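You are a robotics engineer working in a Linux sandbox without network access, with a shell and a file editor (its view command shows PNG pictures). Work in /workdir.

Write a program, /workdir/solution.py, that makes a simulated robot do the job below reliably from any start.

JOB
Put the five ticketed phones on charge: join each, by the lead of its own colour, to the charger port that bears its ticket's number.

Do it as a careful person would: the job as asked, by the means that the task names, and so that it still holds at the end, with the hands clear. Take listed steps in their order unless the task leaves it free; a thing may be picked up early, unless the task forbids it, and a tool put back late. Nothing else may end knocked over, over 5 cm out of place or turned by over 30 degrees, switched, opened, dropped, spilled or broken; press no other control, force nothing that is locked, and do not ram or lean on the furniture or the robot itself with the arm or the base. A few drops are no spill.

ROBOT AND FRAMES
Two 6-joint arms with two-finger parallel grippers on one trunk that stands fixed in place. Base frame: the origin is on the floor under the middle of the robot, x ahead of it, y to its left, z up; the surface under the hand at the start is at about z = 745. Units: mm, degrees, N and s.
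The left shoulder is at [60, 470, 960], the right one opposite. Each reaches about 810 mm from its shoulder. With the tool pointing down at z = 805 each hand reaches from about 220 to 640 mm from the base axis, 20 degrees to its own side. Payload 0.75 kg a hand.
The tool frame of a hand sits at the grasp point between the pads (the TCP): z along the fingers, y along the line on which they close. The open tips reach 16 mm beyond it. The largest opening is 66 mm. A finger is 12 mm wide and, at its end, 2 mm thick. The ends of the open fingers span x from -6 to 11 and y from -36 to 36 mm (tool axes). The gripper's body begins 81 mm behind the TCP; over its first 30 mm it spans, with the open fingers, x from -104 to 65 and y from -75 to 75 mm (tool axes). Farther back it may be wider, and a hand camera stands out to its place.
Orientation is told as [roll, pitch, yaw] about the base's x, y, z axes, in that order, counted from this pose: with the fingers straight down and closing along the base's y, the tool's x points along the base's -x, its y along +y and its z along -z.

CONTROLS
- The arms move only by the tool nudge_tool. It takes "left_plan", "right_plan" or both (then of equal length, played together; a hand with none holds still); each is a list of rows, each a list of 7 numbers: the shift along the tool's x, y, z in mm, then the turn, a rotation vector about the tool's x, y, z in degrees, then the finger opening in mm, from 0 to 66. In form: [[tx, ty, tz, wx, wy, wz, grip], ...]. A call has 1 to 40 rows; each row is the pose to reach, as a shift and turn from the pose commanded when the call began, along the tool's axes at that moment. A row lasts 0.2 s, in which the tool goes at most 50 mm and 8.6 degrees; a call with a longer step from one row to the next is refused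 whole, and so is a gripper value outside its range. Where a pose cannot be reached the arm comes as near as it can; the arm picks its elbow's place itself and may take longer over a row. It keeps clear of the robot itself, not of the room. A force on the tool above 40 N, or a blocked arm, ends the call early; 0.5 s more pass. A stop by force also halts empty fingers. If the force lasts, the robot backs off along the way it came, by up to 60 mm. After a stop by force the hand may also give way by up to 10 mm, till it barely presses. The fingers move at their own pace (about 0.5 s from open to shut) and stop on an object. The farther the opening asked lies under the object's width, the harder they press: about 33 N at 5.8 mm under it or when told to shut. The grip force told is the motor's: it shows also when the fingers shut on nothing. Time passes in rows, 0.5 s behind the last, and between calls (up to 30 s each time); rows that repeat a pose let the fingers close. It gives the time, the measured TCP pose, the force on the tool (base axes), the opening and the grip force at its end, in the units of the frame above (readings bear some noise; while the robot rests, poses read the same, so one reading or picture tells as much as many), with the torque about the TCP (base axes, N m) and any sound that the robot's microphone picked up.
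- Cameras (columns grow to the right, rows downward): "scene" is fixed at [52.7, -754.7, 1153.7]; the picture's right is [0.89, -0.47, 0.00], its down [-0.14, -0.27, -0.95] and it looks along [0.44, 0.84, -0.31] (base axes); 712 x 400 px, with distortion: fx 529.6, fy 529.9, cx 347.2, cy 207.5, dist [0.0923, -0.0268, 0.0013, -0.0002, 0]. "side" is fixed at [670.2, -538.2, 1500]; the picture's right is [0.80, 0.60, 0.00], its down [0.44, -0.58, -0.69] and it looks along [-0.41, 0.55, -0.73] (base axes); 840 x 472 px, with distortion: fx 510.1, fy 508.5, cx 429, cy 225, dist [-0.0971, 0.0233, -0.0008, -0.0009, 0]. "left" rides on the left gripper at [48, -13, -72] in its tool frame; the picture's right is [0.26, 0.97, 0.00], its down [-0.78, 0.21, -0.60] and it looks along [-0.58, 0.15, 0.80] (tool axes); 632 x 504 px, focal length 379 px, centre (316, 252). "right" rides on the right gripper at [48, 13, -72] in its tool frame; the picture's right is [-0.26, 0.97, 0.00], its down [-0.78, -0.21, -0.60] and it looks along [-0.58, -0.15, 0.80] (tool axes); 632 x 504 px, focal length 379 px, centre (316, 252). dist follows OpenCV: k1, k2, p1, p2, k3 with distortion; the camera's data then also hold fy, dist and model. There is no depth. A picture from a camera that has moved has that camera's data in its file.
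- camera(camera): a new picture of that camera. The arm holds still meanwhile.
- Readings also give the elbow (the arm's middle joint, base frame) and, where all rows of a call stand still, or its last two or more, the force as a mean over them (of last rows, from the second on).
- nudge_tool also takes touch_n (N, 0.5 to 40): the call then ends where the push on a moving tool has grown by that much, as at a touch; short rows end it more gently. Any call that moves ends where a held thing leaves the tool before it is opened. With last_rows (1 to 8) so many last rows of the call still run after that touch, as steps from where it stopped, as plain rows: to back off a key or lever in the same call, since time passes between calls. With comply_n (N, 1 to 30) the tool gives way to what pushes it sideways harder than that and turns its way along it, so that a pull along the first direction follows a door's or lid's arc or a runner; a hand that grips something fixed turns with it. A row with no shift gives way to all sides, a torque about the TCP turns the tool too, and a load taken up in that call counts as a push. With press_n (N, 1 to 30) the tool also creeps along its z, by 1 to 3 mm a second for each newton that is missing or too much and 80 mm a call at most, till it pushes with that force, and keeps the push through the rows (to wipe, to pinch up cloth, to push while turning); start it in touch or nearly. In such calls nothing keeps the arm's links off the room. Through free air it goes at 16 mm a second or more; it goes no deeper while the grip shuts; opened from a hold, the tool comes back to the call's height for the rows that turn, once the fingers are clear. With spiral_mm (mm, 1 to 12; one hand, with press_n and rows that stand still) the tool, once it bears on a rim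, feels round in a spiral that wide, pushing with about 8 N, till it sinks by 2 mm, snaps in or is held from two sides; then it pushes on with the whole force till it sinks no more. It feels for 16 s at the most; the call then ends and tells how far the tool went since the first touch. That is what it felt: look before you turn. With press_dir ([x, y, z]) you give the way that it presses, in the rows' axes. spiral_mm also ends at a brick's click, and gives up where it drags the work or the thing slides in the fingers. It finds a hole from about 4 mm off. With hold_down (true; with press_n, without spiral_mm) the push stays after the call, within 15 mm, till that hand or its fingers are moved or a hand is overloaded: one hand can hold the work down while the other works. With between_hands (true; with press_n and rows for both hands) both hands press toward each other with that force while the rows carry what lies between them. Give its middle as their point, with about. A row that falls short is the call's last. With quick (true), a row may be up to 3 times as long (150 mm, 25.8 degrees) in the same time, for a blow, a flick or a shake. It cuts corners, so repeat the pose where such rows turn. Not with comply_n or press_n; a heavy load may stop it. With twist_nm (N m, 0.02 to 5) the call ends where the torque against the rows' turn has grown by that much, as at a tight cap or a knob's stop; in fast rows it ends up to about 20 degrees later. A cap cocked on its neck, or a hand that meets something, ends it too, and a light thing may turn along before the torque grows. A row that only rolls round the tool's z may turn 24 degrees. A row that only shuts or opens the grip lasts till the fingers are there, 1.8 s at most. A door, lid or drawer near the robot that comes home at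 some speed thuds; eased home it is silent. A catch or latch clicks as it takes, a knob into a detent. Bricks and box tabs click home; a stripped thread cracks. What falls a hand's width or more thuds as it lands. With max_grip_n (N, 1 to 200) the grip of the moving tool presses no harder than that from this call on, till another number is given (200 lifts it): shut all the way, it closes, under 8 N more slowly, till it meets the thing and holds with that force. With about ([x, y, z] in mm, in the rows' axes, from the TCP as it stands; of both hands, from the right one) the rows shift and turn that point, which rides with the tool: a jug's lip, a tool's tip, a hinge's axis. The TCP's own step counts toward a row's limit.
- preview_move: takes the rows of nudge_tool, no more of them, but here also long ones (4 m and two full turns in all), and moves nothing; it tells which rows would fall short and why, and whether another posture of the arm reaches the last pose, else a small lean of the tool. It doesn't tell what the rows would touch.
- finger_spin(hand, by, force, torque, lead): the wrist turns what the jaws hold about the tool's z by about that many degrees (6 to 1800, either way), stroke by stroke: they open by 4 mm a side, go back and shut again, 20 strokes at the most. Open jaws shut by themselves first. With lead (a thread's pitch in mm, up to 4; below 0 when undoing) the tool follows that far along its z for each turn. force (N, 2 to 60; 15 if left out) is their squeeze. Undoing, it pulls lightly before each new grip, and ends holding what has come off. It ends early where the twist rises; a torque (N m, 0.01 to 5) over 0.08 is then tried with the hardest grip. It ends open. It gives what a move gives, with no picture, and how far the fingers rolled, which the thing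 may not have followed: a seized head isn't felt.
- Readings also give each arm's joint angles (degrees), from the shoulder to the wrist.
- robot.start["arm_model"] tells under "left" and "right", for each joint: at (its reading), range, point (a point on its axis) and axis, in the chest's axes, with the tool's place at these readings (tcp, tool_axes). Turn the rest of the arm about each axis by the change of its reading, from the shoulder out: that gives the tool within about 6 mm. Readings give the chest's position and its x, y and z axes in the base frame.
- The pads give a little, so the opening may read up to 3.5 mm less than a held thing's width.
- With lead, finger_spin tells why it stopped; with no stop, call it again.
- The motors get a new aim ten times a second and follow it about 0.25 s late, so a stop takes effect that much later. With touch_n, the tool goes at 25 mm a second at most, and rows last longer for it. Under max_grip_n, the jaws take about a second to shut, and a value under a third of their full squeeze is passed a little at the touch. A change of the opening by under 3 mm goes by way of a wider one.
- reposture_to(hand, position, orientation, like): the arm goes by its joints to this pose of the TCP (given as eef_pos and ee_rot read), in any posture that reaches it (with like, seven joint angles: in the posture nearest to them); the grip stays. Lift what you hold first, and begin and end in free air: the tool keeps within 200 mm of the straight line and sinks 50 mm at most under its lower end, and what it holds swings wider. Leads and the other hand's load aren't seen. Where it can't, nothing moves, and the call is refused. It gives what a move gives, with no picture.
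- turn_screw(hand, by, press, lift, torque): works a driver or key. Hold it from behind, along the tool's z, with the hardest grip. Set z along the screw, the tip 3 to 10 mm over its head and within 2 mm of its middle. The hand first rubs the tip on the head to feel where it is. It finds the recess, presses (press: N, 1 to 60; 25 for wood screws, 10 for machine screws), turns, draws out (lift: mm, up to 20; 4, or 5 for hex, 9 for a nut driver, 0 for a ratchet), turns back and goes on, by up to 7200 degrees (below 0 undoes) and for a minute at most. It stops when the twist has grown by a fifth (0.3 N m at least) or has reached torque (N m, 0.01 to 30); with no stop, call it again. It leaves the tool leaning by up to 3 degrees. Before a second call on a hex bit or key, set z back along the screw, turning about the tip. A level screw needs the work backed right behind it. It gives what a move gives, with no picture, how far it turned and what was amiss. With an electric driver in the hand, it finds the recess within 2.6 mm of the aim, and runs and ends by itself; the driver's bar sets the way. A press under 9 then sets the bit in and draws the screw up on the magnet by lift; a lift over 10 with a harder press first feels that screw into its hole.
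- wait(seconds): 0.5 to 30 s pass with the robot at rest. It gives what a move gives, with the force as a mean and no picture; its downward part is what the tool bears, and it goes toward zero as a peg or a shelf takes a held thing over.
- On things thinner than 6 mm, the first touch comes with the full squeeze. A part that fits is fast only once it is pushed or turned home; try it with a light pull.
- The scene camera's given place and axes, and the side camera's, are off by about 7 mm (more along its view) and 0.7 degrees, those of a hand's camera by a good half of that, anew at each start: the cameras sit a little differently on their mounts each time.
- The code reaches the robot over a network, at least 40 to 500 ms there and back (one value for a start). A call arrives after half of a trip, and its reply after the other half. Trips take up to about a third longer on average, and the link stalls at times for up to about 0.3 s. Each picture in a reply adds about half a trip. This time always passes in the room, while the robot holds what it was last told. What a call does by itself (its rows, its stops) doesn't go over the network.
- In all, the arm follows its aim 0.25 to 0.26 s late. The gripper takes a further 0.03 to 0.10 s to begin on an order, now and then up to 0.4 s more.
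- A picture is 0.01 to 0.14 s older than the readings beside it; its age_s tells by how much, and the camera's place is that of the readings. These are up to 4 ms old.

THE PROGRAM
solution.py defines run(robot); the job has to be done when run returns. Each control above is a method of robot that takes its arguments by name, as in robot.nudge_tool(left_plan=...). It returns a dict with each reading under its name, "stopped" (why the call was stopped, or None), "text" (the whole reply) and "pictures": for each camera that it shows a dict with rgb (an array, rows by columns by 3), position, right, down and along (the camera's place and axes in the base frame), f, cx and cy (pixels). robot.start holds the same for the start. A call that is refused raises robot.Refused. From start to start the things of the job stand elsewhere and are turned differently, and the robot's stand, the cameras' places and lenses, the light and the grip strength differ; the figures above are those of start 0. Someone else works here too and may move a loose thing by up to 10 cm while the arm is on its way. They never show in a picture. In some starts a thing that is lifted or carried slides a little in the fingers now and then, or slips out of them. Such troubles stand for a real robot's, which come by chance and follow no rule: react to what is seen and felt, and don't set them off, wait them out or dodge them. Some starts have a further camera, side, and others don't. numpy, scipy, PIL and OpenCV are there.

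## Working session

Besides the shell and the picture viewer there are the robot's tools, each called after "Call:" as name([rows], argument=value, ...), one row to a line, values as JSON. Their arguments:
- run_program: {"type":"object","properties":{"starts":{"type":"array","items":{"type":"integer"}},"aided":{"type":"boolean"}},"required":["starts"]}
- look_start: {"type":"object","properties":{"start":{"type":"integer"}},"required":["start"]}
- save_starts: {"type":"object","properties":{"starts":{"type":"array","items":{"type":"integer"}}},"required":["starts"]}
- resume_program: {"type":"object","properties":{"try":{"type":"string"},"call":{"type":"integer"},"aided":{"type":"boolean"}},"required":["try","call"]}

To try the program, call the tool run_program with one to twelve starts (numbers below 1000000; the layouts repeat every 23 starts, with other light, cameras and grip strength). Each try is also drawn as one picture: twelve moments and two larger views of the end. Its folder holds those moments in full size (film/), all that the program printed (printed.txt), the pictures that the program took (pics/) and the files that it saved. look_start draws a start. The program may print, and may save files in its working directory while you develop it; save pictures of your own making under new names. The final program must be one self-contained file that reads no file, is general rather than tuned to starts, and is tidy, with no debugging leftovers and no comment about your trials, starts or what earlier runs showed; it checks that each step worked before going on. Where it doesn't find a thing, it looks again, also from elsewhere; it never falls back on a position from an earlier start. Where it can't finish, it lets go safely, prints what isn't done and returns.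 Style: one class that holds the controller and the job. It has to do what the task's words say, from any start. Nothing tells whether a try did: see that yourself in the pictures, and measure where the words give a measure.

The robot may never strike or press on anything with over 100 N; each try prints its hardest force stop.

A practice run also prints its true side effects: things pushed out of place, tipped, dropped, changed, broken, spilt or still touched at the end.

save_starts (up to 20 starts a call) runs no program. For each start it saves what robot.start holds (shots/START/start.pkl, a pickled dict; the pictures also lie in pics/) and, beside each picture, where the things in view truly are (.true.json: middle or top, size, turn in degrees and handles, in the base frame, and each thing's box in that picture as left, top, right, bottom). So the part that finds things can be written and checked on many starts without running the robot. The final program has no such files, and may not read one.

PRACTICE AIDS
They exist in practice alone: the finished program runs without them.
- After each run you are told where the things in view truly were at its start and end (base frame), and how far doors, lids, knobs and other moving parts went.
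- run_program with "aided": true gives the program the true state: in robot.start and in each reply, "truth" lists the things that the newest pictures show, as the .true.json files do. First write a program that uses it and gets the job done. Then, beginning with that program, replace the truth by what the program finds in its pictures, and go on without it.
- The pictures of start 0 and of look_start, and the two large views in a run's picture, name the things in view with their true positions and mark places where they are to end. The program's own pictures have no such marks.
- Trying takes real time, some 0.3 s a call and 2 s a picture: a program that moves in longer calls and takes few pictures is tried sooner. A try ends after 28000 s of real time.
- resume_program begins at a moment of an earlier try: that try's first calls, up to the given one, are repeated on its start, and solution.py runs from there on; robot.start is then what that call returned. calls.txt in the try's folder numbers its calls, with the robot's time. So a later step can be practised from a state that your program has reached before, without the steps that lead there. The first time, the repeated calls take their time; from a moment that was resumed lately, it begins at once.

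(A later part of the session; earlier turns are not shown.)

```bash
cd /workdir && sed -n 300,620p src/e_job.py
```

```text
    # ------------------------------------------------------------------ handling a plug

    def approach(self, arm, plug, grip):
        """Brings the open fingers above a loose plug and looks whether it is still there; gives the pose to grip at."""
        goal = footing(plug)[0] @ grip.pose
        rise = max(OVER_CABLES - carry(goal, TIPS)[2], 30)
        self.travel(arm, goal @ frame(shift=(0, 0, rise / goal[2, 2])), grip=grip.opening + 14)
        view = self.look(arm)
        self.chart(view)
        fit = self.refit(plug)
        spine = project(view, view.camera, carry(plug.pose, grid(range(-21, 0, 2), (0,), (0,)))[None])
        if fit and fit.quality > 0.65 and same_place(fit.pose, plug.pose):
            plug.pose = fit.pose if grip.on_body else plug.pose
        elif np.mean(sample(view.loose, spine, UNSEEN) == FREE) > 0.35:
            raise RuntimeError("it no longer lies where it lay")
        return footing(plug)[0] @ grip.pose

    def pick(self, arm, plug, grip):
        """Takes a loose plug, draws it back from under whatever lies across it, and lifts it.

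        The fingers go down shut and open only just above it, so that no other cable comes between them.
        """
        goal = self.approach(arm, plug, grip)
        self.set_grip(arm, 1)
        self.move(arm, shifted(goal, (0, 0, grip.parting + 3)), stride=8)
        self.settle(arm, shifted(goal, (0, 0, grip.parting)), (2, 1.2, 2.5, 1.5))
        self.set_grip(arm, grip.opening)
        if self.settle(arm, goal, (2.5, 2, 1, np.inf)) > 3.5:
            raise RuntimeError("the fingers came down on something")
        self.set_grip(arm, 0)
        self.judge_width(arm, plug, grip)
        if not grip.on_body:
            view = self.look(arm)
            self.chart(view)
            if self.draped(arm, view, plug.lead, grid(range(10, 17), (-1, 0, 1), (14,))):
                raise RuntimeError("the fingers closed on another lead")
        arm.held, plug.in_hand, here = plug, inverse(goal) @ plug.pose, self.tool(arm)
        back = goal[:3, :3] @ grip.draw
        self.move(arm, shifted(here, back * 0.25 + (0, 0, 5)), shifted(here, back * 0.9 + (0, 0, 14)),
                  shifted(here, back + (0, 0, FIRST_LIFT)), stride=10)

    @staticmethod
    def judge_width(arm, plug, grip):
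        """Checks by the opening of the shut fingers that they hold what they should."""
        width, (_, *section) = arm.width + PAD_GIVE, plug.size.body
        if grip.on_body and not plug.partner.seated and abs(width - plug.partner.size.body[1]) < 0.7:
            plug.pose, plug.partner.pose = plug.partner.pose, plug.pose
            raise RuntimeError("the fingers closed on the other end of its lead")
        least, most = (section[1] - 1.3, np.hypot(*section) + 0.8) if grip.on_body else (1.5, 2.3 * CABLE)
        if width < least:
            plug.mistakes.append(plug.pose)
        if not least < width < most:
            raise RuntimeError("the fingers did not close on it alone")

    def lay_down(self, arm, nearby):
        """Lays the held plug on a clear place: nearby, or else within reach of the hand that plugs it in."""
        plug = arm.held
        for held_at in laying_poses(plug, arm.width + 12):
            spot = self.free_spot(arm, plug, held_at, (self.tool(arm) @ plug.in_hand)[:2, 3] if nearby else None)
            if spot is not None:
                break
        else:
            raise RuntimeError("there is no room to lay it down")
        self.travel(arm, shifted(spot @ held_at, (0, 0, 14)))
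        self.move(arm, spot @ held_at, stride=4)
        plug.pose, plug.seen, plug.mistakes = spot, False, []
        plug.spots.append(spot[:2, 3])
        self.let_go(arm)

    def put_back(self, arm):
        """Lowers a plug that was just lifted straight down, so that what hangs on it is not dragged along."""
        plug = arm.held
        self.move(arm, shifted(self.tool(arm), (0, 0, 3 - FIRST_LIFT)), stride=8)
        plug.pose, plug.seen = self.tool(arm) @ plug.in_hand, False
        self.let_go(arm, 8)

    def let_go(self, arm, spare=12):
        self.set_grip(arm, min(arm.width + spare, 66))
        arm.held, here = None, self.tool(arm)
        self.move(arm, shifted(here, (0, 0, 14) - here[:3, 2] * 8), shifted(here, (0, 0, 25) - here[:3, 2] * 40), stride=10)

    def hand_over(self, giver, given, taken, width):
        """Passes the held plug to the other hand, which takes it across that width."""
        plug, taker = giver.held, self.other(giver)
        grip = inverse(given @ plug.in_hand) @ taken
        self.travel(giver, given)
        self.feel_hold(giver)
        goal, taker.parked = self.tool(giver) @ plug.in_hand @ grip, False
        try:
            self.move(taker, goal @ frame(shift=(0, 0, -40)), grip=width + 16)
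            self.look(taker)
            self.move(taker, goal @ frame(shift=(0, 0, -14)), stride=8)
            for before in (14, 0):
                self.settle(taker, goal @ frame(shift=(0, 0, -before)), (1.5, 2, 2, 2))
            self.set_grip(taker, 0)
            if abs(taker.width + PAD_GIVE - width) > 1.5:
                raise RuntimeError("the other hand did not get hold of it")
            giver.held, taker.held = None, plug
            plug.in_hand = inverse(grip) @ frame((np.pi * round(roll_of(grip) / np.pi), 0, 0))
        finally:
            idle = taker if giver.held else giver
            self.set_grip(idle, min(idle.width + 10, 66))
            self.move(idle, self.tool(idle) @ frame(shift=(0, 0, -45)), stride=10)
            self.park(idle)
        self.feel_hold(taker)

    def feel_hold(self, arm):
        """Looks how the plug sits between the fingers; where the picture does not tell, their opening has to."""
        if not self.sight_held_plug(arm, self.look(arm)) and arm.width + PAD_GIVE < arm.held.size.body[2] - 1.5:
            raise RuntimeError("it slipped out of the fingers")

    def check_hold(self, arm):
        """Looks whether the plug still sits between the fingers as it must to go into its hole."""
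        if not self.sight_held_plug(arm, self.look(arm)) or not fit_to_plug_in(arm.held):
            raise RuntimeError("it is not held as it should be")

    def nose(self, arm):
        """Where the tip of the held plug's nose is."""
        return carry(self.tool(arm), nose_tip(arm.held))

    def line_up(self, arm, mouth, gaps):
        """Brings the tip of the plug's nose before a place at the mouth of its hole, in ever shorter steps."""
        plug = arm.held
        for gap in gaps:
            self.move(arm, seat_of(plug, gap) @ inverse(plug.in_hand), stride=6)
            self.check_hold(arm)
        for _ in range(8):
            at = self.nose(arm)
            if at[0] > -3.5 and np.abs(at[1:] - mouth).max() < 0.6:
                break
            self.trim(arm, nose_tip(plug), (min(0.5 * at[0], -2), *mouth))

    def feed(self, arm, mouth):
        """Feeds the nose forward in short steps and pushes the harder, the more it is held up; True if it snaps in.

        Each joint is sent beyond its place by what it yields under the push, so that the push stays straight.
        """
        wrist, way, drift = arm.command[3:], np.zeros(3), np.zeros(3)
        push, depth, inside, self.snapped = 0.0, -np.inf, False, False
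        for count in range(36):
            at, shift = self.leverage(arm, nose_tip(arm.held))
            if not inside and at[0] > ENTERED:
                inside, mouth = True, at[1:]
            gained, depth = at[0] - depth, at[0]
            if gained < 0.4:
                push += 2.5 if inside else 2 if depth > -1.5 else 0.7
            if self.snapped or push > np.interp(depth, (0, ENTERED), (PUSH_FEELING, PUSH_HOME)) or np.linalg.norm(arm.force) > 30:
                break
            miss = mouth - at[1:]
            if inside:
                miss -= np.clip(miss, -0.4, 0.4)
            step = np.linalg.solve(shift[:, :3], np.r_[1.0, miss])
            way = np.where(np.abs(step) > SMALLEST_STEP, np.sign(step), way)
            drift += np.linalg.solve(shift[:, :3], np.r_[0, miss]) * 0.8 * (count > 0)
            sag, friction = self.softness(arm, arm.joints)
            command = np.r_[(arm.joints + sag)[:3] + step + drift + way * (friction[:3] - 0.08 * DEG), wrist]
            self.send(arm, [command + push * shift[0] / STIFFNESS])
        slack = np.r_[(arm.joints + self.softness(arm, arm.joints)[0])[:3], wrist]
        self.send(arm, [(arm.command + slack) / 2, slack])
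        return self.snapped and depth > ENTERED

    def plug_in(self, arm):
        plug = arm.held
        self.travel(arm, shifted(seat_of(plug, 28) @ inverse(plug.in_hand), (0, 0, 15)))
        for attempt, aside in enumerate(FEELING):
            mouth = np.add((plug.hole, HOLE_HEIGHT), aside)
            self.line_up(arm, mouth, (13,) if attempt else (24, 13))
            plug.seated = self.feed(arm, mouth)
            if not plug.seated:
                self.check_hold(arm)
                plug.seated = self.nose(arm)[0] > plug.size.nose[0] - 1
            if plug.seated:
                return self.let_go(arm, 8 if plug.kind == "large" else 16)
        raise RuntimeError("it did not go into its hole")

    def advance(self, plug):
        """Takes a plug into its hole, or else to a place from where that can be done."""
        self.find(plug)
        leg = self.choose_leg(plug)
        arm, grip = leg.arm, leg.grip
        spot = self.free_spot(arm, plug, shifted(grip.pose, (0, 0, 4))) if grip.on_body and leg.way == "laid down" else None
        if spot is not None:
            self.look_down((-150, spot[1, 3]), WIDE_LOOK, (arm, self.other(arm)))
        plug.ways.append(leg.way)
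        self.pick(arm, plug, grip)
        if not grip.on_body:
            return self.lay_down(arm, nearby=True)
        view = self.look(arm)
        seen = self.sight_held_plug(arm, view)
        self.chart(view)
        body = carry(plug.in_hand, grid(range(-20, 0, 2), range(-4, 5, 2), (0, 3)))
        if self.draped(arm, view, plug.lead, body) or not (seen or abs(arm.width + PAD_GIVE - plug.size.body[1]) < 1):
            self.put_back(arm)
            raise RuntimeError("something else came up with it")
        for _ in range(4 * seen):
            nearer = arm is self.nearer_arms(plug.hole)[0]
            if fit_to_plug_in(plug) and self.ease_at_hole(arm, plug, inverse(plug.in_hand)) > (3 if nearer or leg.way == "direct" else 15):
                return self.plug_in(arm)
            poses = self.plan_pass(arm, nearer)
            if poses is None:
                break
            self.hand_over(arm, *poses, plug.size.body[1 + nearer])
            arm = self.other(arm)
        self.lay_down(arm, nearby=leg.way == "direct")

    def recover(self, arm):
        """Brings a hand that was at work back to a safe state, empty and above the table."""
        plug, here = arm.held, self.tool(arm)
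        if plug:
            plug.pose, plug.seen = frame((0, 0, heading(here @ plug.in_hand)), (min(here[0, 3], -20), here[1, 3], 0)), False
            with contextlib.suppress(*self.troubles):
                if not (plug.kind == "small" and self.nose(arm)[0] > 1.5):
                    self.move(arm, shifted(here, (-15 * (here[0, 3] > -60), 0, 1)), stride=5)
                    if arm.width > 0.8:
                        return self.lay_down(arm, nearby=True)
        if plug or here[2, 3] < TRAVEL_HEIGHT - 15:
            with contextlib.suppress(*self.troubles):
                self.let_go(arm, 8)

    # ------------------------------------------------------------------ the job

    def push_phone(self, arm, plug, front, opening):
        """Pushes a phone along its bay with the open fingers, one on each side of its plug, while that takes little force.

        A phone whose front has dropped onto the table is pushed there, until it tips back by itself.
        """
        x, y, z = front[:3, 3]
        stop = (-2, plug.hole, 37) if z > 30 else (max(x + 10, -50), plug.hole, 5)
        way = np.linspace((x - 18, y, stop[2]), stop, int((stop[0] - x) / 15) + 3)
        lean = REAR_LEAN if self.ease(arm, hand_pose(way[0], pitch=REAR_LEAN), SCANT) > 20 else -22
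        poses = [hand_pose(tips, pitch=lean) @ frame(shift=-TIPS) for tips in way]
        self.travel(arm, shifted(poses[0], (0, 0, 15)), grip=opening)
        for pose in poses:
            if np.linalg.norm(arm.force) < 14:
                self.move(arm, pose, stride=5)
        self.move(arm, shifted(self.tool(arm), (-25, 0, 25)), stride=8)

    def restore_phone(self, plug):
        """Looks whether a small plug has drawn its phone out of the bay, and if so pushes it back."""
        arms = self.nearer_arms(plug.hole)
        for offset, opening in zip(((0, 0), (-50, 0), (0, 30), (-50, -30)) * 2, (44, 44, 30, 58, 44, 36, 52, 44)):
            view = self.look_down((-50, plug.hole), WIDE_LOOK, arms, offset)
            front = view and self.sight_phone(view, plug)
            if front is not None:
                if front[0, 3] > -8:
                    return
                self.push_phone(arms[0], plug, front, opening)
        print(f"The phone in bay {plug.lead.number + 1} was not seen to lie in its place.")

    def is_home(self, plug):
        """Looks whether a plug still sits fully in its hole; where other leads hide it, its snap is trusted."""
        arm, evidence = self.nearer_arms(plug.hole)[0], 0
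        for back, height, pitch in ((-70, 150, -5), (-60, 115, -5), (-85, 105, -20)):
            goal = hand_pose((back, plug.hole, height), pitch=pitch)
            if self.ease(arm, goal, SCANT):
                self.travel(arm, goal, grip=66)
                view = self.look(arm)
                self.chart(view)
                presence, gap = self.sight_seat(view, plug)
                if gap is not None and gap < (2.0 if self.popped else 2.6):
                    return True
                evidence += presence if gap is None else -2
        return evidence > -0.7

    def inspect(self, thoroughly):
        """Sees to the phones that hang on a lead, and perhaps looks at every plug that is taken to be in its hole."""
        self.views, seated = [], sorted((plug for plug in self.plugs if plug.seated), key=lambda plug: plug.hole)
        for plug in seated:
            if plug.kind == "small":
                self.restore_phone(plug)
            if thoroughly and not self.is_home(plug):
                plug.seated, plug.seen, plug.pose = False, False, frame(shift=(-50, plug.hole, 0))
        self.popped = self.popped and not thoroughly

    def succeeds(self, subject, step, *arguments):
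        """Tries a step; if it fails, tells why and brings both hands to a safe state."""
        try:
            step(*arguments)
            return True
        except self.troubles as trouble:
            print(f"Setback with {subject}: {trouble}")
        for arm in self.arms:
            self.recover(arm)
            with contextlib.suppress(*self.troubles):
                self.park(arm)
        return False

    def take_turn(self, plug):
        """Gets a plug one step on; looks over the others if it is not in yet, all seem to be, or one was heard to come out."""
        plug.turns += 1
        if not self.succeeds(plug.name, self.advance, plug):
            plug.setbacks += 1
        thoroughly = self.popped or all(each.seated for each in self.plugs)
        for _ in range(3 * (thoroughly or not plug.seated)):
            if self.succeeds("looking the work over", self.inspect, thoroughly or self.popped):
                break

    def work(self):
        try:
            self.survey()
            order = self.working_order()
            while self.time < PATIENCE and not all(plug.seated for plug in order):
                self.take_turn(min((plug for plug in order if not plug.seated), key=lambda plug: plug.turns // TURNS_IN_A_ROW))
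        except self.troubles as trouble:
            print("Given up:", trouble)
        for arm in self.arms:
            with contextlib.suppress(*self.troubles):
                self.park(arm)
        for plug in self.plugs:
            if not plug.seated:
                print(f"Not done: {plug.name} is not plugged in.")
```

```bash
cd /workdir && cat dev.py xa.py mk.sh ed.py r2.py; cat off.py
```

```text
import pickle, os, time, traceback
np.set_printoptions(suppress=True, linewidth=200, precision=1)
COL = ['purple', 'green', 'blue', 'yellow', 'red']
def say(*a): print(*a, file=open('notes.txt', 'a'))
def fmt(T): return '%s %s' % (T[:3, 3].round(1), Rotation.from_matrix(T[:3, :3] * [-1, 1, -1]).as_euler('xyz', degrees=True).round(1))
def fmp(T): return 'None' if T is None else '%s %s' % (T[:3, 3].round(1), Rotation.from_matrix(T[:3, :3]).as_euler('xyz', degrees=True).round(1))
def nm(p): return '%s %s' % (p.kind, COL[p.lead.number])
class Spy:
    def __init__(s, robot): s.r = robot; s.start = robot.start; s.n = 0; s.truth = {}; s.last = robot.start; s.Refused = robot.Refused; s.c = None; s.tn = {}
    def __getattr__(s, name):
        f = getattr(s.r, name)
        def call(**k):
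            rep = f(**k); s.n += 1
            for t in rep.get('truth', []):
                s.truth[t['name']] = t; s.tn[t['name']] = s.n
                if 'phone' in t['name'] and s.c is None: s.c = round((t['centre'][1] - BAYS[COL.index(t['name'].split()[0])] - 5) / 50) * 50 + 5
            if name != 'camera':
                s.last = rep
                if rep.get('stopped'): say('    STOPPED', s.n, rep['stopped'])
                if 'heard' in rep['text']: say('    heard', s.n, [l for l in rep['text'].split('\n') if 'heard' in l])
            return rep
        return call
class Dev(ChargingJob):
    def save(s, tag):
        d = {k: v for k, v in s.__dict__.items() if k not in ('robot', 'views', 'troubles')}
        pickle.dump((s.robot.n, d), open('ck%04d.pkl' % s.robot.n, 'wb')); say('CK', s.robot.n, 't%.0f' % s.robot.last['time'], tag)
    def follow(s, arm, path):
        q0 = arm.joints
        try: super().follow(arm, path)
        finally: say('  #%d %s t%.0f' % (s.robot.n, arm.name[0], s.robot.last['time']), fmt(s.tool(arm)), 'want', ((path[-1] - q0)[:3] / DEG * 100).round().astype(int), 'miss', ((arm.joints - path[-1]) / DEG * 100).round().astype(int), 'F', arm.force, 'w', arm.width, 'j5 %.0f' % (arm.joints[4] / DEG), s.robot.last['stopped'] or '')
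    def trim(s, arm, point, place):
        super().trim(arm, point, place); say('     trim to', np.array(place), 'off', carry(s.tool(arm), point) - place)
    def sight_rack(s, arm, view):
        a = s.tool(arm); view.n = s.robot.n
        pickle.dump((s.robot.n, s.arms.index(arm) if False else int(arm is s.arms[1]), {k: v for k, v in s.__dict__.items() if k not in ('robot', 'table', 'views', 'troubles')}, {k: t for k, t in s.robot.truth.items() if s.robot.tn[k] == s.robot.n}, s.robot.c), open('looks.pkl', 'ab'))
        n = super().sight_rack(arm, view); d = twist(inverse(a) @ s.tool(arm))
        say('  #%d look %s' % (s.robot.n, arm.name[0]), n, (d[:3] / DEG).round(1), d[3:].round(1)); return n
    def survey(s):
        super().survey()
        for p in s.plugs: say('SURVEY', nm(p), p.hole, fmp(p.pose), true_plug(s, p, 99))
    def take_turn(s, plug):
        super().take_turn(plug); say('TRIED', nm(plug), plug.seated, 't%.0f' % s.robot.last['time'])
    def advance(s, plug, *a):
        s.save('ADVANCE ' + nm(plug))
        if s.robot.last['time'] > s.limit: raise TimeoutError
        try: return super().advance(plug, *a)
        except Exception as e: say('SETBACK', nm(plug), repr(e)); raise
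    def find(s, plug):
        super().find(plug); say(' found', nm(plug), fmp(plug.pose), true_plug(s, plug))
    def spot_plug(s, plug):
        t = time.process_time(); f = super().spot_plug(plug)
        say('   fit', nm(plug), f and '%s q %.2f (%.2f %.2f) m %.2f looks %d' % (fmp(f.pose), f.quality, f.score, f.share, f.merit, f.close_looks), 'cpu %.1f' % (time.process_time() - t))
        return f
    def approach(s, arm, plug, grip):
        g = super().approach(arm, plug, grip); say('   approach', fmp(plug.pose), true_plug(s, plug), 'goal', fmt(g)); return g
    def settle(s, arm, goal, tolerance):
        r = super().settle(arm, goal, tolerance); say('   settled %.1f above' % r); return r
    def sight_seat(s, view, plug):
        r = super().sight_seat(view, plug); say('   seat', nm(plug), r, true_plug(s, plug)); return r
    def plan_pass(s, giver, front):
        t = time.process_time(); p = super().plan_pass(giver, front); say(' MEETING', front, np.round(covered_by(inverse(giver.held.in_hand)), 1), p and (fmt(p[0]), fmt(p[1])), 'cpu %.1f' % (time.process_time() - t)); return p
    def hand_over(s, giver, *a):
        say(' PASS from', giver.name); r = super().hand_over(giver, *a); say(' PASSED t%.0f' % s.robot.last['time']); return r
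    def draped(s, *a):
        r = super().draped(*a)
        if r: say('   DRAPED')
        return r
    def recover(s, arm):
        say('   recover', arm.name); super().recover(arm)
    def working_order(s):
        c = s.crossings(); say('CROSS', ['%s/%s %d:%d' % (COL[a], COL[b], c[a, b], c[b, a]) for a in range(5) for b in range(a) if c[a, b] + c[b, a]])
        o = super().working_order(); say('ORDER', [nm(p) for p in o]); return o
    def plan_leg(s, plug):
        t = time.process_time(); l = super().plan_leg(plug); l is None and say(' noleg'); l and say(' leg', l.arm.name, l.way, 'cost %.1f grip %.1f' % (l.cost, l.grip.cost), fmt(l.grip.pose), l.grip.opening, 'behind', l.grip.behind, 'draw %.0f' % np.linalg.norm(l.grip.draw), 'body' if l.grip.on_body else 'CABLE', 'cpu %.1f' % (time.process_time() - t)); return l
    def free_spot(s, *a):
        t = time.process_time(); p = super().free_spot(*a); say(' spot', fmp(p), 'cpu %.1f' % (time.process_time() - t)); return p
    def set_grip(s, arm, width):
        super().set_grip(arm, width); say(' grip', width, '->', arm.width, s.robot.last[arm.name + '_grip_force'], 'F', arm.force)
    def sight_held_plug(s, arm, view):
        ok = super().sight_held_plug(arm, view); p = arm.held
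        say(' held', ok, fmt(inverse(p.in_hand)), ok and round(p.fit.share, 2), fmp(s.tool(arm) @ p.in_hand), true_plug(s, p)); return ok
    def send(s, arm, commands):
        try: super().send(arm, commands)
        finally:
            if s.feeding: p = arm.held; say('      #%d tip' % s.robot.n, carry(s.tool(arm), nose_tip(p)) - (0, p.hole, 40), 'F', arm.force, 'M', (arm.torque * 1000).round(), 'e', ((arm.command - arm.joints - s.softness(arm, arm.joints)[0]) / DEG).round(1), 'w', arm.width)
    feeding = False; limit = 1e9
    def feed(s, arm, mouth):
        p = arm.held; a = carry(s.tool(arm), nose_tip(p)) - (0, p.hole, 40); s.feeding = True; n = s.robot.n
        try: d = super().feed(arm, mouth)
        finally: s.feeding = False
        say(' FEED', arm.name, nm(p), mouth - (p.hole, 40), 'from', a, 'to', carry(s.tool(arm), nose_tip(p)) - (0, p.hole, 40), 'SNAP' if s.snapped else 'no', d, 'calls', s.robot.n - n)
        if s.peek:
            keep = p.in_hand, arm.state, arm.covariance; s.sight_held_plug(arm, s.look(arm)); p.in_hand, arm.state, arm.covariance = keep
        return d
    peek = False
    def inspect(s, th):
        s.save('INSPECT' if th else 'PHONES'); super().inspect(th)
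        if th: say('INSPECTED', [nm(p) for p in s.plugs if not p.seated])
    def sight_phone(s, view, plug):
        r = super().sight_phone(view, plug); t = s.robot.truth.get(COL[plug.lead.number] + ' phone')
        say('   phone', COL[plug.lead.number], fmp(r), t and np.array(t['centre']) - (600, (s.robot.c or 0) + plug.hole, 785)); return r
    def covers(s, plug, track):
        r = super().covers(plug, track)
        say('   covers', [(b, int(r[1][np.abs(r[0] - b) < 2].min()), int(r[1][np.abs(r[0] - b) < 2].max())) for b in range(-5, 151, 5) if np.any(np.abs(r[0] - b) < 2)]); return r
    def succeeds(s, subject, step, *a):
        def wrapped(*a):
            try: step(*a)
            except s.troubles as e:
                if subject.startswith('look'): say('SETBACK inspect', repr(e))
                raise
        return super().succeeds(subject, wrapped, *a)
def resume(robot, path):
    j = Dev.__new__(Dev); n, d = pickle.load(open(path, 'rb')); j.__dict__.update(d); j.robot = Spy(robot); j.robot.n = n; j.views = []; j.troubles = (RuntimeError, robot.Refused)
    for arm in j.arms:
        if arm.name + '_eef_pos' in robot.start:
            q = arm.joints; j.take_readings(arm, robot.start); arm.command = arm.command + arm.joints - q
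    return j
def true_plug(j, plug, age=0):
    name = nm(plug) + ' plug'; t = j.robot.truth.get(name)
    if not t or j.robot.tn[name] < j.robot.n - age: return ''
    a = (t['yaw'] + 90) * DEG; d = (plug.size.body[0] - plug.size.nose[0]) / 2
    return 'TRUE %s yaw %s tilt %s' % ((np.array(t['centre']) - (525, j.robot.c or 0, 745) + (d * np.cos(a), d * np.sin(a), 0)).round(1), t['yaw'] + 90, '%s z%s' % (t.get('tilt'), np.array(t.get('foot_top_z', [0, 0])) - 745))
def run(robot):
    Dev.limit = 2200
    try: Dev(Spy(robot)).work()
    except TimeoutError: say('TIMEOUT')
    except Exception: say(traceback.format_exc()); raise
    say('END')
#!/bin/bash
cd /workdir && cat src/[a-y]_*.py dev.py "$1" > solution.py && python -m py_compile solution.py
def sub(p,a,b):
    p='/workdir/'+p; s=open(p).read(); assert s.count(a)==1,(p,s.count(a),a); open(p,'w').write(s.replace(a,b))
A,B,C,D,E='src/a_head.py','src/b_arm.py','src/c_sight.py','src/d_things.py','src/e_job.py'
from off import *
import sys,copy
def scene(run, ns):
    L=looks(run); j=None
    for n in ns:
        jj,a,v=again(L[n])
        if j is None: j=jj
        j.chart(v)
    return j
def show(run,name,ns,setbacks=0):
    j=scene(run,ns); p=[p for p in j.plugs if nm(p)==name][0]; p.seen=False; p.mistakes=[]; p.setbacks=setbacks; p.ways=[]
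    f=j.spot_plug(p); p.pose=f.pose; t=time.process_time()
    tr=j.trace(p); r=j.covers(p,tr)
    print(run,ns,name,fmp(p.pose),'bare',[s.behind for s in tr if s.bare][::3])
    print('  covers', [(b, int(r[1][np.abs(r[0] - b) < 2].min()), int(r[1][np.abs(r[0] - b) < 2].max())) for b in range(-5, 151, 5) if np.any(np.abs(r[0] - b) < 2)])
    l=j.plan_leg(p)
    print('  ',l and (l.arm.name,l.way,round(l.cost,1),round(l.grip.cost,1),'behind',l.grip.behind,'lean',l.grip.lean,'cant',round(cant_of(inverse(l.grip.place)@footing(p)[0]@l.grip.pose)),'draw',np.linalg.norm(l.grip.draw).round()),'cpu %.1f'%(time.process_time()-t))
    v=j.witnesses(middle_of(p.pose))[0]; im=raw(v,1)
    dots(im,v,v.camera,[s.pose[:3,3] for s in tr],(255,255,255))
    for b,z in r.T:
        s=min(tr,key=lambda s:abs(s.behind-b)); dots(im,v,v.camera,[carry(s.pose,(s.behind-b,0,z-CABLE))],(0,0,0))
    if l:
        g=footing(p)[0]@l.grip.pose; dots(im,v,v.camera,carry(g,[(4,l.grip.opening/2,16),(4,-l.grip.opening/2,16)]),(255,0,255),r=4); dots(im,v,v.camera,[carry(g,TIPS+l.grip.draw)],(255,255,0),r=4)
    return crop(im,v,carry(p.pose,(-35,0,0)),1,360)
if __name__=='__main__':
    ims=[]
    for a in sys.argv[1:]:
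        run,name,ns=a.split(':'); ims.append(show(run,name.replace('_',' '),[int(n) for n in ns.split(',')]))
    while len(ims)%4: ims.append(0*ims[0])
    cv2.imwrite('tmp/m.png',np.vstack([np.hstack(ims[i:i+4]) for i in range(0,len(ims),4)]))
import pickle,json,glob,cv2,numpy as np,time,sys
np.set_printoptions(suppress=True,linewidth=190,precision=2)
exec(''.join(open(f).read() for f in sorted(glob.glob('/workdir/src/[a-y]_*.py'))))
def getpic(path):
    c=json.load(open(path[:-4]+'.json')); c['rgb']=cv2.imread(path)[:,:,::-1]; return c
class Fake:
    def __init__(s,st): s.start=pickle.load(open(f'/workdir/shots/{st}/start.pkl','rb'))
    def camera(s,camera): return {'pictures':{camera:getpic(s.path)}}
def replay(job,arm,path):
    job.robot.path=path; v=job.look(arm); v.path=path; return v
from tools import montage,zoom
def dots(im,v,cam,P,col,s=1,r=1):
    for u in project(v,cam,np.array(P,float)):
        if np.abs(u).max()<3000: cv2.circle(im,tuple(int(round(x)) for x in (u+.5)*s-.5),r,col,-1)
    return im
def raw(v,s=1): return cv2.resize(cv2.imread(v.path),None,fx=s,fy=s,interpolation=cv2.INTER_CUBIC)
PAL=np.array([(0,0,0),(200,200,200),(40,80,120),(255,0,255),(0,100,0)],np.uint8)
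def looks(run):
    f=open(f'/workdir/runs/{run}/looks.pkl','rb'); L=[]
    while True:
        try: L.append(pickle.load(f))
        except EOFError: break
    P=sorted(p for p in glob.glob(f'/workdir/runs/{run}/pics/*.png') if not p.split('/')[-1].startswith('000_') and ('left' in p or 'right' in p))
    P.sort(key=lambda p:int(p.split('/')[-1].split('_')[0]))
    P=P[-len(L):] if len(P)>len(L) else P
    return {l[0]:(l,p) for l,p in zip(L,P)}
HUE=[-92,128,-138,45,1]
COL = ['purple', 'green', 'blue', 'yellow', 'red']
def nm(p): return '%s %s' % (p.kind, COL[p.lead.number])
def again(entry, chart=False, rack=True):
    import copy
    (n,a,d,truth,c),p=entry; job=ChargingJob.__new__(ChargingJob); job.__dict__.update(copy.deepcopy(d)); job.table=np.full(MAP_SHAPE,UNSEEN,np.uint8); job.views=[]; job.troubles=(RuntimeError,)
    arm=job.arms[a]; v=job.new_view(arm,getpic(p)); v.path=p; v.rack_points=job.sight_rack(arm,v) if rack else 0; v.camera=job.camera(arm); v.truth=truth; v.c=c; v.n=n
    if chart: job.chart(v)
    return job,arm,v
def truepos(v,plug):
    t=v.truth.get(nm(plug)+' plug')
    if not t: return None
    a=(t['yaw']+90)*DEG; d=(plug.size.body[0]-plug.size.nose[0])/2; up=(t.get('tilt',90)-90)*DEG
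    return np.array(t['centre'])-(525,v.c,745)+d*np.array([np.cos(a)*np.cos(up),np.sin(a)*np.cos(up),np.sin(up)]), t['yaw']+90, t.get('tilt',90)-90
MP=np.array([(200,50,150),(0,200,0),(255,80,0),(0,220,255),(0,0,255),(255,255,255),(180,180,180),(0,0,0)],np.uint8)
def fmp(T): return 'None' if T is None else '%s %s' % (T[:3, 3].round(1), Rotation.from_matrix(T[:3, :3]).as_euler('xyz', degrees=True).round(1))
def outline(im,v,pose,size,s,col=(0,255,255)):
    cam=inverse(pose)@v.camera; e=plug_edges(cam[:3,3],size)
    o=unit(np.cross(e.tangent,e.point-cam[:3,3])); o*=-np.sign((o*e.higher).sum(1,keepdims=True)); P=e.point+o*e.radius[:,None]
    dots(im,v,cam,P[e.shown],col,s); dots(im,v,cam,P[~e.shown],(0,0,255),s); return im
def crop(im,v,P,s,n=400):
    u=project(v,v.camera,np.array([P],float))[0]*s; return cv2.getRectSubPix(im,(n,n),(float(u[0]),float(u[1])))
```

```bash
cd /workdir && python r2.py 022_start7:small_yellow:600,602,604,606,608 020_start12:large_yellow:562,564,566 020_start0:small_green:360,363,366 020_start3:large_green:557,559,561 && grep -n "covers\| leg " runs/022_start7/notes.txt | sed -n 1,60p | cut -c1-260
```

```text
022_start7 [600, 602, 604, 606, 608] small yellow [ -88.8 -283.     3.8] [  0.4  -0.  -59.6] bare [35, 50, 65, 80, 95, 110, 125, 140]
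  covers [(10, 30, 30), (15, 33, 33), (45, 12, 18), (50, 12, 21), (55, 21, 21), (60, 9, 18), (90, 9, 12), (95, 6, 12), (100, 9, 9), (105, 9, 9), (110, 6, 12), (115, 9, 15), (120, 9, 21), (125, 9, 24), (130, 15, 21), (135, 9, 33), (140, 12, 36), (145, 24, 45), (150, 30, 45)]
   ('left', 'laid down', np.float64(14.4), np.float64(10.4), 'behind', 150, 'lean', -25, 'cant', 0, 'draw', np.float64(171.0)) cpu 0.5
020_start12 [562, 564, 566] large yellow [-136.9 -252.     3.4] [ 0.1 -0.5 36.7] bare [35, 50, 65, 80, 95, 110, 125, 140]
  covers [(5, 11, 11), (10, 17, 26), (15, 26, 35), (20, 32, 38)]
   ('right', 'laid down', np.float64(9.5), np.float64(1.2), 'behind', 19, 'lean', -18, 'cant', 0, 'draw', np.float64(39.0)) cpu 1.2
020_start0 [360, 363, 366] small green [-74.9  45.1   4.2] [-0.1  0.1  1.1] bare [40, 60, 85, 100, 115]
  covers [(15, 6, 15), (20, 9, 27), (25, 18, 36), (30, 6, 42), (35, 6, 21), (40, 6, 30), (45, 6, 36), (50, 9, 39), (55, 33, 42), (60, 33, 42), (65, 6, 39), (70, 6, 30), (75, 6, 39), (80, 21, 42), (85, 42, 42)]
   ('right', 'laid down', np.float64(12.2), np.float64(8.2), 'behind', 85, 'lean', -25, 'cant', 0, 'draw', np.float64(104.0)) cpu 0.5
020_start3 [557, 559, 561] large green [  -9.9 -174.3    5.4] [ 0.  -2.2 50.4] bare [35, 65, 85, 100, 115, 135, 150]
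  covers [(40, 7, 7), (45, 7, 25), (50, 7, 34), (55, 7, 19), (60, 13, 25), (65, 28, 28), (70, 7, 40), (75, 10, 16), (95, 7, 16), (100, 19, 19)]
   ('left', 'laid down', np.float64(13.5), np.float64(9.5), 'behind', 135, 'lean', -25, 'cant', 0, 'draw', np.float64(119.0)) cpu 0.6
65:   covers []
66: leg left direct cost 0.1 grip 0.1 [-17.4   0.   16.4] [  0. -33.   0.] 30.714028945046596 behind 12.5 draw 25 body cpu 0.3
125:   covers []
126: leg left direct cost 0.1 grip 0.1 [-17.8   0.   16.9] [  0. -33.   0.] 26.227683239962253 behind 12.5 draw 25 body cpu 0.2
182:   covers []
183: leg right passed cost 5.4 grip 3.9 [ 3.  -4.8 14.6] [20.  0.  0.] 30.733312232117534 behind 1 draw 25 body cpu 1.0
186:   covers []
187: leg right passed cost 5.4 grip 3.9 [ 3.  -4.8 14.6] [20.  0.  0.] 30.733312232117534 behind 1 draw 25 body cpu 1.0
280:   covers []
281: leg right direct cost 0.3 grip 0.3 [-15.3   0.   16.9] [  0. -25.   0.] 26.226953882429875 behind 12.5 draw 25 body cpu 0.4
339:   covers []
340: leg left passed cost 1.5 grip 0.0 [ 5.8  0.  14.3] [ 0. 12.  0.] 26.218720075545207 behind 1 draw 25 body cpu 0.5
376:   covers [(70, 12, 39), (75, 33, 42)]
377: leg left passed cost 3.1 grip 0.6 [ 5.8  0.  14.2] [ 0. 12.  0.] 26.263464165671706 behind 1 draw 25 body cpu 0.3
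461:   covers []
462: leg left direct cost 0.1 grip 0.1 [-17.4   0.   16.4] [  0. -33.   0.] 30.726310374052638 behind 12.5 draw 25 body cpu 0.4
523:   covers []
524: leg left laid down cost 5.6 grip 0.1 [-17.8   0.   17. ] [  0. -33.   0.] 26.21990723672011 behind 12.5 draw 25 body cpu 0.4
571:   covers []
572: leg right direct cost 0.1 grip 0.1 [-17.7   0.   16.9] [  0. -33.   0.] 26.311696367180687 behind 12.5 draw 25 body cpu 0.6
667:   covers []
668: leg left passed cost 1.6 grip 0.1 [ 5.7  0.  13.7] [ 0. 12.  0.] 30.728986673400588 behind 1 draw 25 body cpu 0.4
749:   covers [(35, 7, 16), (40, 7, 43), (45, 7, 43)]
750: leg right laid down cost 12.6 grip 7.1 [-56.1   0.3  12.5] [ 0.   0.  -3.2] 15 behind 60 draw 70 CABLE cpu 0.4
753:   covers [(35, 7, 16), (40, 7, 28), (45, 16, 37)]
754: leg right laid down cost 12.6 grip 7.1 [-56.    0.8  12.5] [ 0.   0.  -6.4] 15 behind 60 draw 70 CABLE cpu 0.2
757:   covers [(35, 7, 10), (40, 7, 25), (45, 13, 22)]
758: leg right laid down cost 12.7 grip 7.2 [-56.    0.6  12.5] [ 0.  0. -0.] 15 behind 60 draw 70 CABLE cpu 0.3
802:   covers [(-5, 39, 42)]
803: leg right passed cost 2.1 grip 0.6 [ 3.  0. 14.] [0. 0. 0.] 30.71364174310317 behind 1 draw 25 body cpu 0.2
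883:   covers [(-5, 35, 44), (0, 29, 44), (5, 23, 41), (10, 20, 41), (15, 20, 38), (20, 20, 38), (25, 14, 35), (30, 8, 32), (35, 8, 32)]
884: leg right laid down cost 24.9 grip 19.4 [-36.   0.  13.] [ 0.  0. -0.] 15 behind 40 draw 56 CABLE cpu 0.1
887:   covers [(0, 35, 35), (5, 32, 32), (10, 23, 41), (15, 23, 38), (20, 20, 38), (25, 17, 35), (30, 11, 32), (35, 8, 32), (40, 8, 41), (45, 5, 35), (50, 5, 35), (55, 5, 32), (60, 8, 35), (65, 8, 32), (70, 8, 35), (75, 8, 38), (80, 8, 38), (85, 8, 38), (90, 5
888: leg right passed cost 17.8 grip 16.3 [ 5.8  0.  14.3] [ 0. 12.  0.] 26.21950332519426 behind 1 draw 0 body cpu 0.5
891:   covers [(10, 23, 29), (40, 14, 26), (45, 17, 26), (50, 5, 23), (55, 17, 23), (65, 5, 20), (70, 20, 20), (75, 11, 17), (85, 5, 32), (90, 5, 32), (95, 5, 32), (100, 8, 32), (105, 5, 29), (110, 8, 32), (115, 5, 29), (120, 8, 35), (125, 8, 44), (130, 23, 44
892: leg right passed cost 15.8 grip 14.3 [ 5.8  0.  14.3] [ 0. 12.  0.] 26.21950332519426 behind 1 draw 0 body cpu 0.5
895:   covers [(10, 23, 29), (35, 17, 17), (45, 17, 17), (85, 11, 23), (90, 8, 23), (95, 8, 17), (100, 8, 20), (105, 11, 17), (110, 8, 14), (115, 5, 14), (120, 8, 20), (125, 8, 23), (135, 11, 32), (140, 23, 38), (145, 29, 44), (150, 35, 44)]
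896: leg left laid down cost 13.8 grip 9.8 [-153.1   -2.7   15.4] [  0.  -25.   -3.2] 15 behind 150 draw 171 CABLE cpu 0.3
949:   covers [(0, 29, 32), (5, 23, 29), (10, 23, 32), (15, 20, 26), (20, 20, 26), (25, 17, 23), (30, 11, 38), (35, 8, 38), (40, 8, 35), (45, 8, 32), (50, 8, 32), (55, 8, 32), (60, 8, 32), (65, 11, 32), (70, 8, 14), (75, 8, 14), (80, 8, 14), (85, 5, 17), (90, 
950: leg right passed cost 17.9 grip 16.4 [ 5.8  0.  14.2] [ 0. 12.  0.] 26.235479782294927 behind 1 draw 0 body cpu 0.4
953:   covers [(5, 29, 29), (10, 23, 26), (15, 20, 26), (20, 20, 26), (25, 20, 23), (30, 11, 38), (35, 5, 35), (40, 5, 32), (45, 8, 32), (50, 5, 29), (55, 5, 29), (60, 8, 29), (65, 8, 32), (70, 8, 17), (75, 8, 14), (80, 8, 14), (85, 5, 11), (90, 8, 11), (95, 5
954: leg right passed cost 16.8 grip 15.3 [ 5.8  0.  14.2] [ 0. 12.  0.] 26.235479782294927 behind 1 draw 0 body cpu 0.4
957:   covers [(10, 29, 29), (15, 32, 32), (40, 8, 23), (45, 8, 20), (50, 17, 20), (55, 5, 17), (60, 11, 20), (65, 20, 20), (70, 5, 17), (80, 14, 17), (85, 5, 5), (90, 5, 11), (95, 5, 11), (100, 8, 8), (105, 5, 11), (110, 8, 8), (115, 5, 11), (120, 8, 32), (12
958: leg right passed cost 16.2 grip 14.7 [ 5.8  0.  14.2] [ 0. 12.  0.] 26.235479782294927 behind 1 draw 4 body cpu 0.5
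961:   covers [(10, 29, 29), (15, 32, 32), (40, 17, 20), (45, 11, 17), (50, 11, 20), (55, 8, 20), (60, 8, 17), (90, 8, 11), (95, 8, 11), (100, 8, 14), (105, 8, 8), (110, 8, 11), (115, 5, 17), (120, 8, 20), (125, 8, 23), (130, 14, 20), (135, 8, 32), (140, 11, 3
962: leg left laid down cost 12.9 grip 8.9 [-152.9   -0.6   15.4] [ -0. -25.   0.] 15 behind 150 draw 171 CABLE cpu 0.4
1083:   covers [(-5, 6, 18), (0, 6, 18), (5, 6, 21), (10, 6, 18), (15, 6, 18), (20, 6, 21), (25, 6, 24), (30, 9, 24), (35, 12, 30), (40, 24, 24), (85, 39, 42), (90, 6, 42), (95, 6, 39), (100, 6, 21), (105, 6, 6)]
1084: leg right laid down cost 17.9 grip 13.8 [-46.1  -0.6  12.5] [0. 0. 0.] 15 behind 50 draw 26 CABLE cpu 0.4
1087:   covers [(-5, 6, 18), (0, 6, 18), (5, 6, 21), (10, 6, 18), (15, 6, 18), (20, 6, 21), (25, 6, 24), (30, 9, 24), (35, 12, 30), (40, 21, 24), (85, 36, 42), (90, 6, 42), (95, 6, 39), (100, 6, 21), (105, 6, 9)]
1088: leg right laid down cost 17.9 grip 13.8 [-46.   -0.6  12.5] [0. 0. 0.] 15 behind 50 draw 26 CABLE cpu 0.3
1091:   covers [(-5, 6, 18), (0, 6, 18), (5, 6, 18), (10, 6, 18), (15, 6, 21), (20, 6, 21), (25, 6, 24), (30, 9, 27), (35, 15, 33), (40, 24, 30), (85, 36, 42), (90, 6, 42), (95, 6, 39), (100, 6, 21), (105, 6, 6)]
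1092: leg right laid down cost 17.9 grip 13.9 [-46.1  -0.6  12.5] [ 0.  0. -0.] 15 behind 50 draw 26 CABLE cpu 0.3
1095:   covers [(-5, 6, 18), (0, 6, 18), (5, 6, 18), (10, 6, 18), (15, 6, 21), (20, 6, 21), (25, 6, 24), (30, 9, 27), (35, 15, 33), (40, 24, 24), (85, 42, 42), (90, 9, 42), (95, 9, 39), (100, 9, 24), (105, 6, 9)]
1096: leg right laid down cost 17.9 grip 13.8 [-46.   -1.1  12.5] [0.  0.  6.4] 15 behind 50 draw 26 CABLE cpu 0.5
1140:   covers [(75, 41, 44), (80, 29, 44), (85, 20, 44), (90, 11, 41), (95, 8, 23), (100, 5, 11)]
1141: leg right direct cost 0.3 grip 0.3 [-15.    0.   16.4] [  0. -25.   0.] 30.7139690330894 behind 12.5 draw 25 body cpu 0.3
1225:   covers [(0, 11, 17), (5, 11, 23), (10, 14, 29), (15, 20, 35), (20, 26, 41), (25, 35, 44), (35, 11, 11), (40, 11, 23), (45, 14, 26)]
1226: leg left laid down cost 13.2 grip 7.2 [-61.5   4.    8.6] [ 0.   0.  19.1] 15 behind 65 draw 70 CABLE cpu 0.3
1230:   covers [(0, 11, 17), (5, 11, 23), (10, 14, 29), (15, 20, 35), (20, 26, 41), (25, 35, 44), (30, 44, 44), (40, 11, 11), (45, 14, 20)]
1231: leg left laid down cost 13.0 grip 7.0 [-51.    3.6   8.6] [ 0.   0.  -3.2] 15 behind 55 draw 70 CABLE cpu 0.4
```

View /workdir/tmp/m.png

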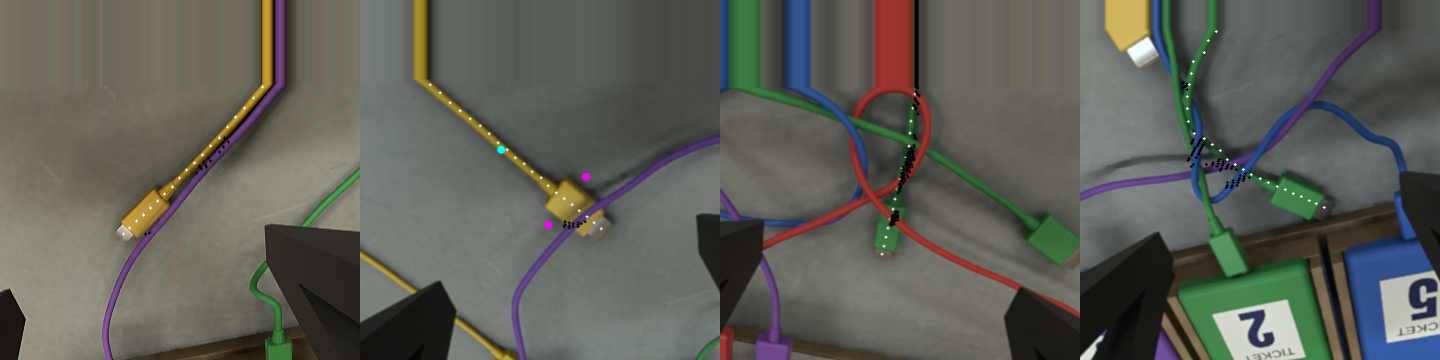

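```bash
cd /workdir && n=$(grep -n "FEED.*large red" runs/022_start2/notes.txt | head -1 | cut -d: -f1); sed -n "$((n-32)),$((n+14))p" runs/022_start2/notes.txt | cut -c1-200; grep -c heard runs/022_start2/notes.txt; grep heard runs/022_start2/notes.txt
```

```text
 held True [-18.   -0.8  15.7] [  2.8 -33.   -1.4] 0.79 [-33.8 -32.1  40.1] [-0.6 -0.1 -0.1] TRUE [-34.6 -32.   40. ] yaw 0.0 tilt 90 z[35. 44.]
  #179 l t346 [-41.4 -31.8  55. ] [  2.9 -32.9  -1.4] want [ -99  174 -353] miss [15  2  9 -6 16 21] F [-3.1  2.8  0.7] w 16.1 j5 55 
  #180 look l 46 [-0. -0. -0.] [ 0.2  0.1 -0.2]
 held True [-18.2  -0.8  16. ] [  2.3 -32.5  -0.8] 0.74 [-23.1 -31.1  39.5] [ 0.6 -0.5 -0.2] TRUE [-23.6 -31.   39. ] yaw 0.0 tilt 90 z[35. 44.]
  #181 l t348 [-35.  -32.1  55.7] [  2.4 -33.4  -0.5] want [ -54   73 -138] miss [ 7 -3  5 -6  3  5] F [-2.8  3.9  0.5] w 16.1 j5 55 
     trim to [ -7.1 -31.   40. ] off [-0.5 -0.2  0.2]
  #182 l t349 [-32.8 -32.4  55.4] [  2.3 -33.5  -0.5] want [-29  44 -77] miss [ 13 -13  24   2  -2 -24] F [-2.3  3.5  1. ] w 16.1 j5 55 
     trim to [ -3.8 -31.   40. ] off [-1.6 -0.5 -0.1]
  #183 l t351 [-30.1 -31.6  55.1] [  1.9 -33.6  -0. ] want [-22  25 -46] miss [ -6  -9  23   2 -25  15] F [-3.8  2.6  0.7] w 16.1 j5 55 
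     trim to [ -2.7 -31.   40. ] off [ 0.1  0.3 -0.3]
      #184 tip [-1.7 -0.2  0.8] F [-3.4  3.6  0.2] M [-10. -20.   0.] e [-0.3  0.9 -0.4  0.1 -0.1 -0.1] w 16.1
      #185 tip [-0.7 -0.9  0.2] F [-2.4  2.9  0.6] M [-60.   0.  10.] e [-0.3  0.8 -0.3  0.1 -0.1 -0.1] w 16.1
      #186 tip [ 0.6 -1.2 -0.1] F [-2.2  2.   0.4] M [-10. -10.  40.] e [-0.3  0.7 -0.  -0.  -0.1  0.1] w 16.1
      #187 tip [ 0.9  0.1 -0.2] F [ 1.5 -3.8 -0.9] M [-60. -10. -40.] e [-0.4 -1.   0.9 -0.1 -0.4  0.1] w 16.1
      #188 tip [ 1.8  0.  -0.2] F [-4.9  3.2 -0.4] M [30. 70. 10.] e [-0.8  0.7 -0.4 -0.1 -0.3 -0.1] w 16.1
      #189 tip [ 2.  -0.1 -0.2] F [-4.2  3.   0.4] M [40. 70. 30.] e [-0.8  0.8 -0.5 -0.1 -0.2 -0. ] w 16.1
      #190 tip [ 2.7 -0.3 -0. ] F [-5.2  3.2  0. ] M [50. 40. 40.] e [-1.1  0.7 -0.4 -0.4 -0.1  0.2] w 16.1
      #191 tip [ 3.  -0.4  0.1] F [-4.7  1.1 -0.2] M [ 40. 100.  60.] e [-1.2  0.6 -0.4 -0.3 -0.  -0.2] w 16.1
      #192 tip [ 3.2 -0.5  0.1] F [-7.8  4.  -0.4] M [-20.  30. -30.] e [-1.7  0.5 -0.2 -0.7 -0.4  0.4] w 16.1
      #193 tip [ 4.4 -0.3  0. ] F [-8.4  2.1  0.2] M [  0. 160.  40.] e [-2.1  0.3 -0.2 -1.1 -0.7  0.4] w 16.1
      #194 tip [ 4.9 -0.5  0.1] F [-9.9  5.1  0.2] M [ 90. 140. 100.] e [-2.1  0.6 -0.8 -1.  -0.5  0.3] w 16.1
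      #195 tip [ 5.  -0.2  0.1] F [-10.5   4.7   1.5] M [110. 110.  70.] e [-2.2  0.6 -0.8 -1.  -0.4  0.3] w 16.1
      #196 tip [ 5.4 -0.2  0.1] F [-9.9  3.  -0.5] M [ 40. 230. 100.] e [-2.6  0.5 -0.8 -1.3 -0.4 -0. ] w 16.1
      #197 tip [ 5.8 -0.5  0. ] F [-11.5   3.1   0.3] M [ 30. 180.  10.] e [-3.2  0.4 -0.8 -1.5 -0.5  0.3] w 16.1
      #198 tip [ 6.  -0.5  0. ] F [-12.9   3.5  -0.8] M [ 60. 160. -20.] e [-3.2  0.4 -0.8 -1.5 -0.6  0.2] w 16.1
      #199 tip [ 8.3 -0.2  0.2] F [-11.8   1.9  -3.6] M [-10. 270. -60.] e [-3.5  0.1 -0.6 -1.8 -0.7  0.3] w 16.1
      #200 tip [ 9.6 -0.4  0.2] F [-14.9   5.   -2.5] M [-40. 250. -40.] e [-3.6  0.3 -0.9 -1.8 -0.6  0.3] w 16.1
      #201 tip [ 9.7 -0.4  0.1] F [-17.6   6.5   0.5] M [-30. 220. -10.] e [-3.7  0.2 -0.8 -1.8 -0.8  0.2] w 16.1
      #202 tip [ 9.8 -0.4  0. ] F [-19.3   7.1   0. ] M [ 90. 300.  10.] e [-4.1  0.2 -0.9 -2.2 -1.1  0.3] w 16.1
      #203 tip [ 9.9 -0.5 -0.1] F [-25.    9.7   1.7] M [-40. 300. -80.] e [-4.7  0.2 -1.1 -2.5 -1.4  0.2] w 16.1
      #204 tip [10.3 -0.6 -0. ] F [-24.4   6.5   2.8] M [170. 450.  70.] e [-5.1  0.  -1.  -2.8 -1.8  0. ] w 16.1
      #205 tip [10.   0.4 -0.4] F [-10.2   9.5   4.9] M [60. 60. 10.] e [-0.   0.1 -0.4  0.2 -0.8 -0.1] w 16.1
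 FEED left large red [0. 0.] from [-2.5  0.3 -0.3] to [10.   0.4 -0.4] no False calls 22
  #206 look l 49 [-0.1 -0.1 -0.1] [ 0.2  0.3 -0.1]
 held True [-18.2  -0.6  16. ] [  1.5 -32.7  -0.5] 0.79 [  0.6 -30.9  39.9] [-0.3 -1.8  1.9] TRUE [ -0.6 -30.7  40. ] yaw 2.0 tilt 91 z[35. 45.]
 grip 24.1 -> 24.2 0.2 F [-2.3  4.   0.2]
  #208 l t382 [-36.6 -35.2 116.1] [  0.1 -35.1   1.8] want [ 193 -824  457] miss [ -6  -6  15 -52 -40   8] F [ 2.1 -3.8 -1.2] w 24.0 j5 59 
TRIED large red True t382
CK 208 t382 ADVANCE small red
  #209 l t388 [-208.3  313.5  218. ] [-0.2 -1.1  0.2] want [-3383 -6067  6453] miss [  2 -72  43 -28 -83  28] F [ 1.7 -1.1  0.5] w 24.0 j5 70 
  #210 r t392 [-106.8  -73.6  123.7] [-0.1 -0.3  0.2] want [ 3015  6534 -8160] miss [ 22   1  23 -24 -34   2] F [-3.1 -3.4  0.6] w 66.0 j5 86 
  #211 look r 80 [ 0.  0. -0.] [ 0.2 -0.3  0.6]
   fit small red [-76.4 -73.    2.8] [-1.   0.  20.1] q 0.92 (1.00 0.72) m 1.07 looks 1 cpu 0.1
 found small red [-76.4 -73.    2.8] [-1.   0.  20.1] TRUE [-76.8 -73.    4. ] yaw 20.0 tilt 90 z[0. 8.]
   covers []
 leg right passed cost 5.4 grip 3.9 [ 3.  -4.9 14.3] [20.  0.  0.] 26.29348862506576 behind 1 draw 25 body cpu 1.3
  #212 r t396 [-153.7  -96.6  125.8] [ 0.  -0.3  0.4] want [  254 -1271  2356] miss [-12 -23  26 -20 -21 -42] F [2.7 4.4 0. ] w 66.0 j5 75 
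9
    heard 89 ['heard: snap']
    heard 133 ['heard: snap']
    heard 259 ['heard: snap']
    heard 316 ['heard: snap']
    heard 374 ['heard: snap']
    heard 408 ['heard: snap']
    heard 493 ['heard: snap']
    heard 543 ['heard: snap']
    heard 602 ['heard: snap']
```

```bash
cd /workdir && grep -h " FEED" runs/02[0-2]_*/notes.txt | awk '{print $(NF-3), $(NF-2)}' | sort | uniq -c; grep -H " FEED.* no " runs/02[0-2]_*/notes.txt | cut -c1-200
```

```text
    256 SNAP True
      7 no False
runs/020_start10/notes.txt: FEED right small purple [0. 0.] from [-4.7 -1.8 -3.5] to [0.6 0.5 1.4] no False calls 11
runs/020_start10/notes.txt: FEED left small yellow [0. 0.] from [-3.  -0.6  0.5] to [ 6.2 -0.5 -0.5] no False calls 20
runs/020_start3/notes.txt: FEED right small green [0. 0.] from [-1.6  0.2  0.5] to [ 1.   1.  -2.1] no False calls 17
runs/020_start3/notes.txt: FEED right small blue [0. 0.] from [-3.2 -0.1 -0.1] to [7.7 0.8 0. ] no False calls 19
runs/022_start2/notes.txt: FEED left large red [0. 0.] from [-2.5  0.3 -0.3] to [10.   0.4 -0.4] no False calls 22
runs/022_start5/notes.txt: FEED right large blue [0. 0.] from [-2.4  0.1  0.1] to [6.4 0.1 0.5] no False calls 19
runs/022_start7/notes.txt: FEED right small blue [0. 0.] from [-2.4  0.4 -0.7] to [ 1.6 -0.6  0.8] no False calls 15
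```

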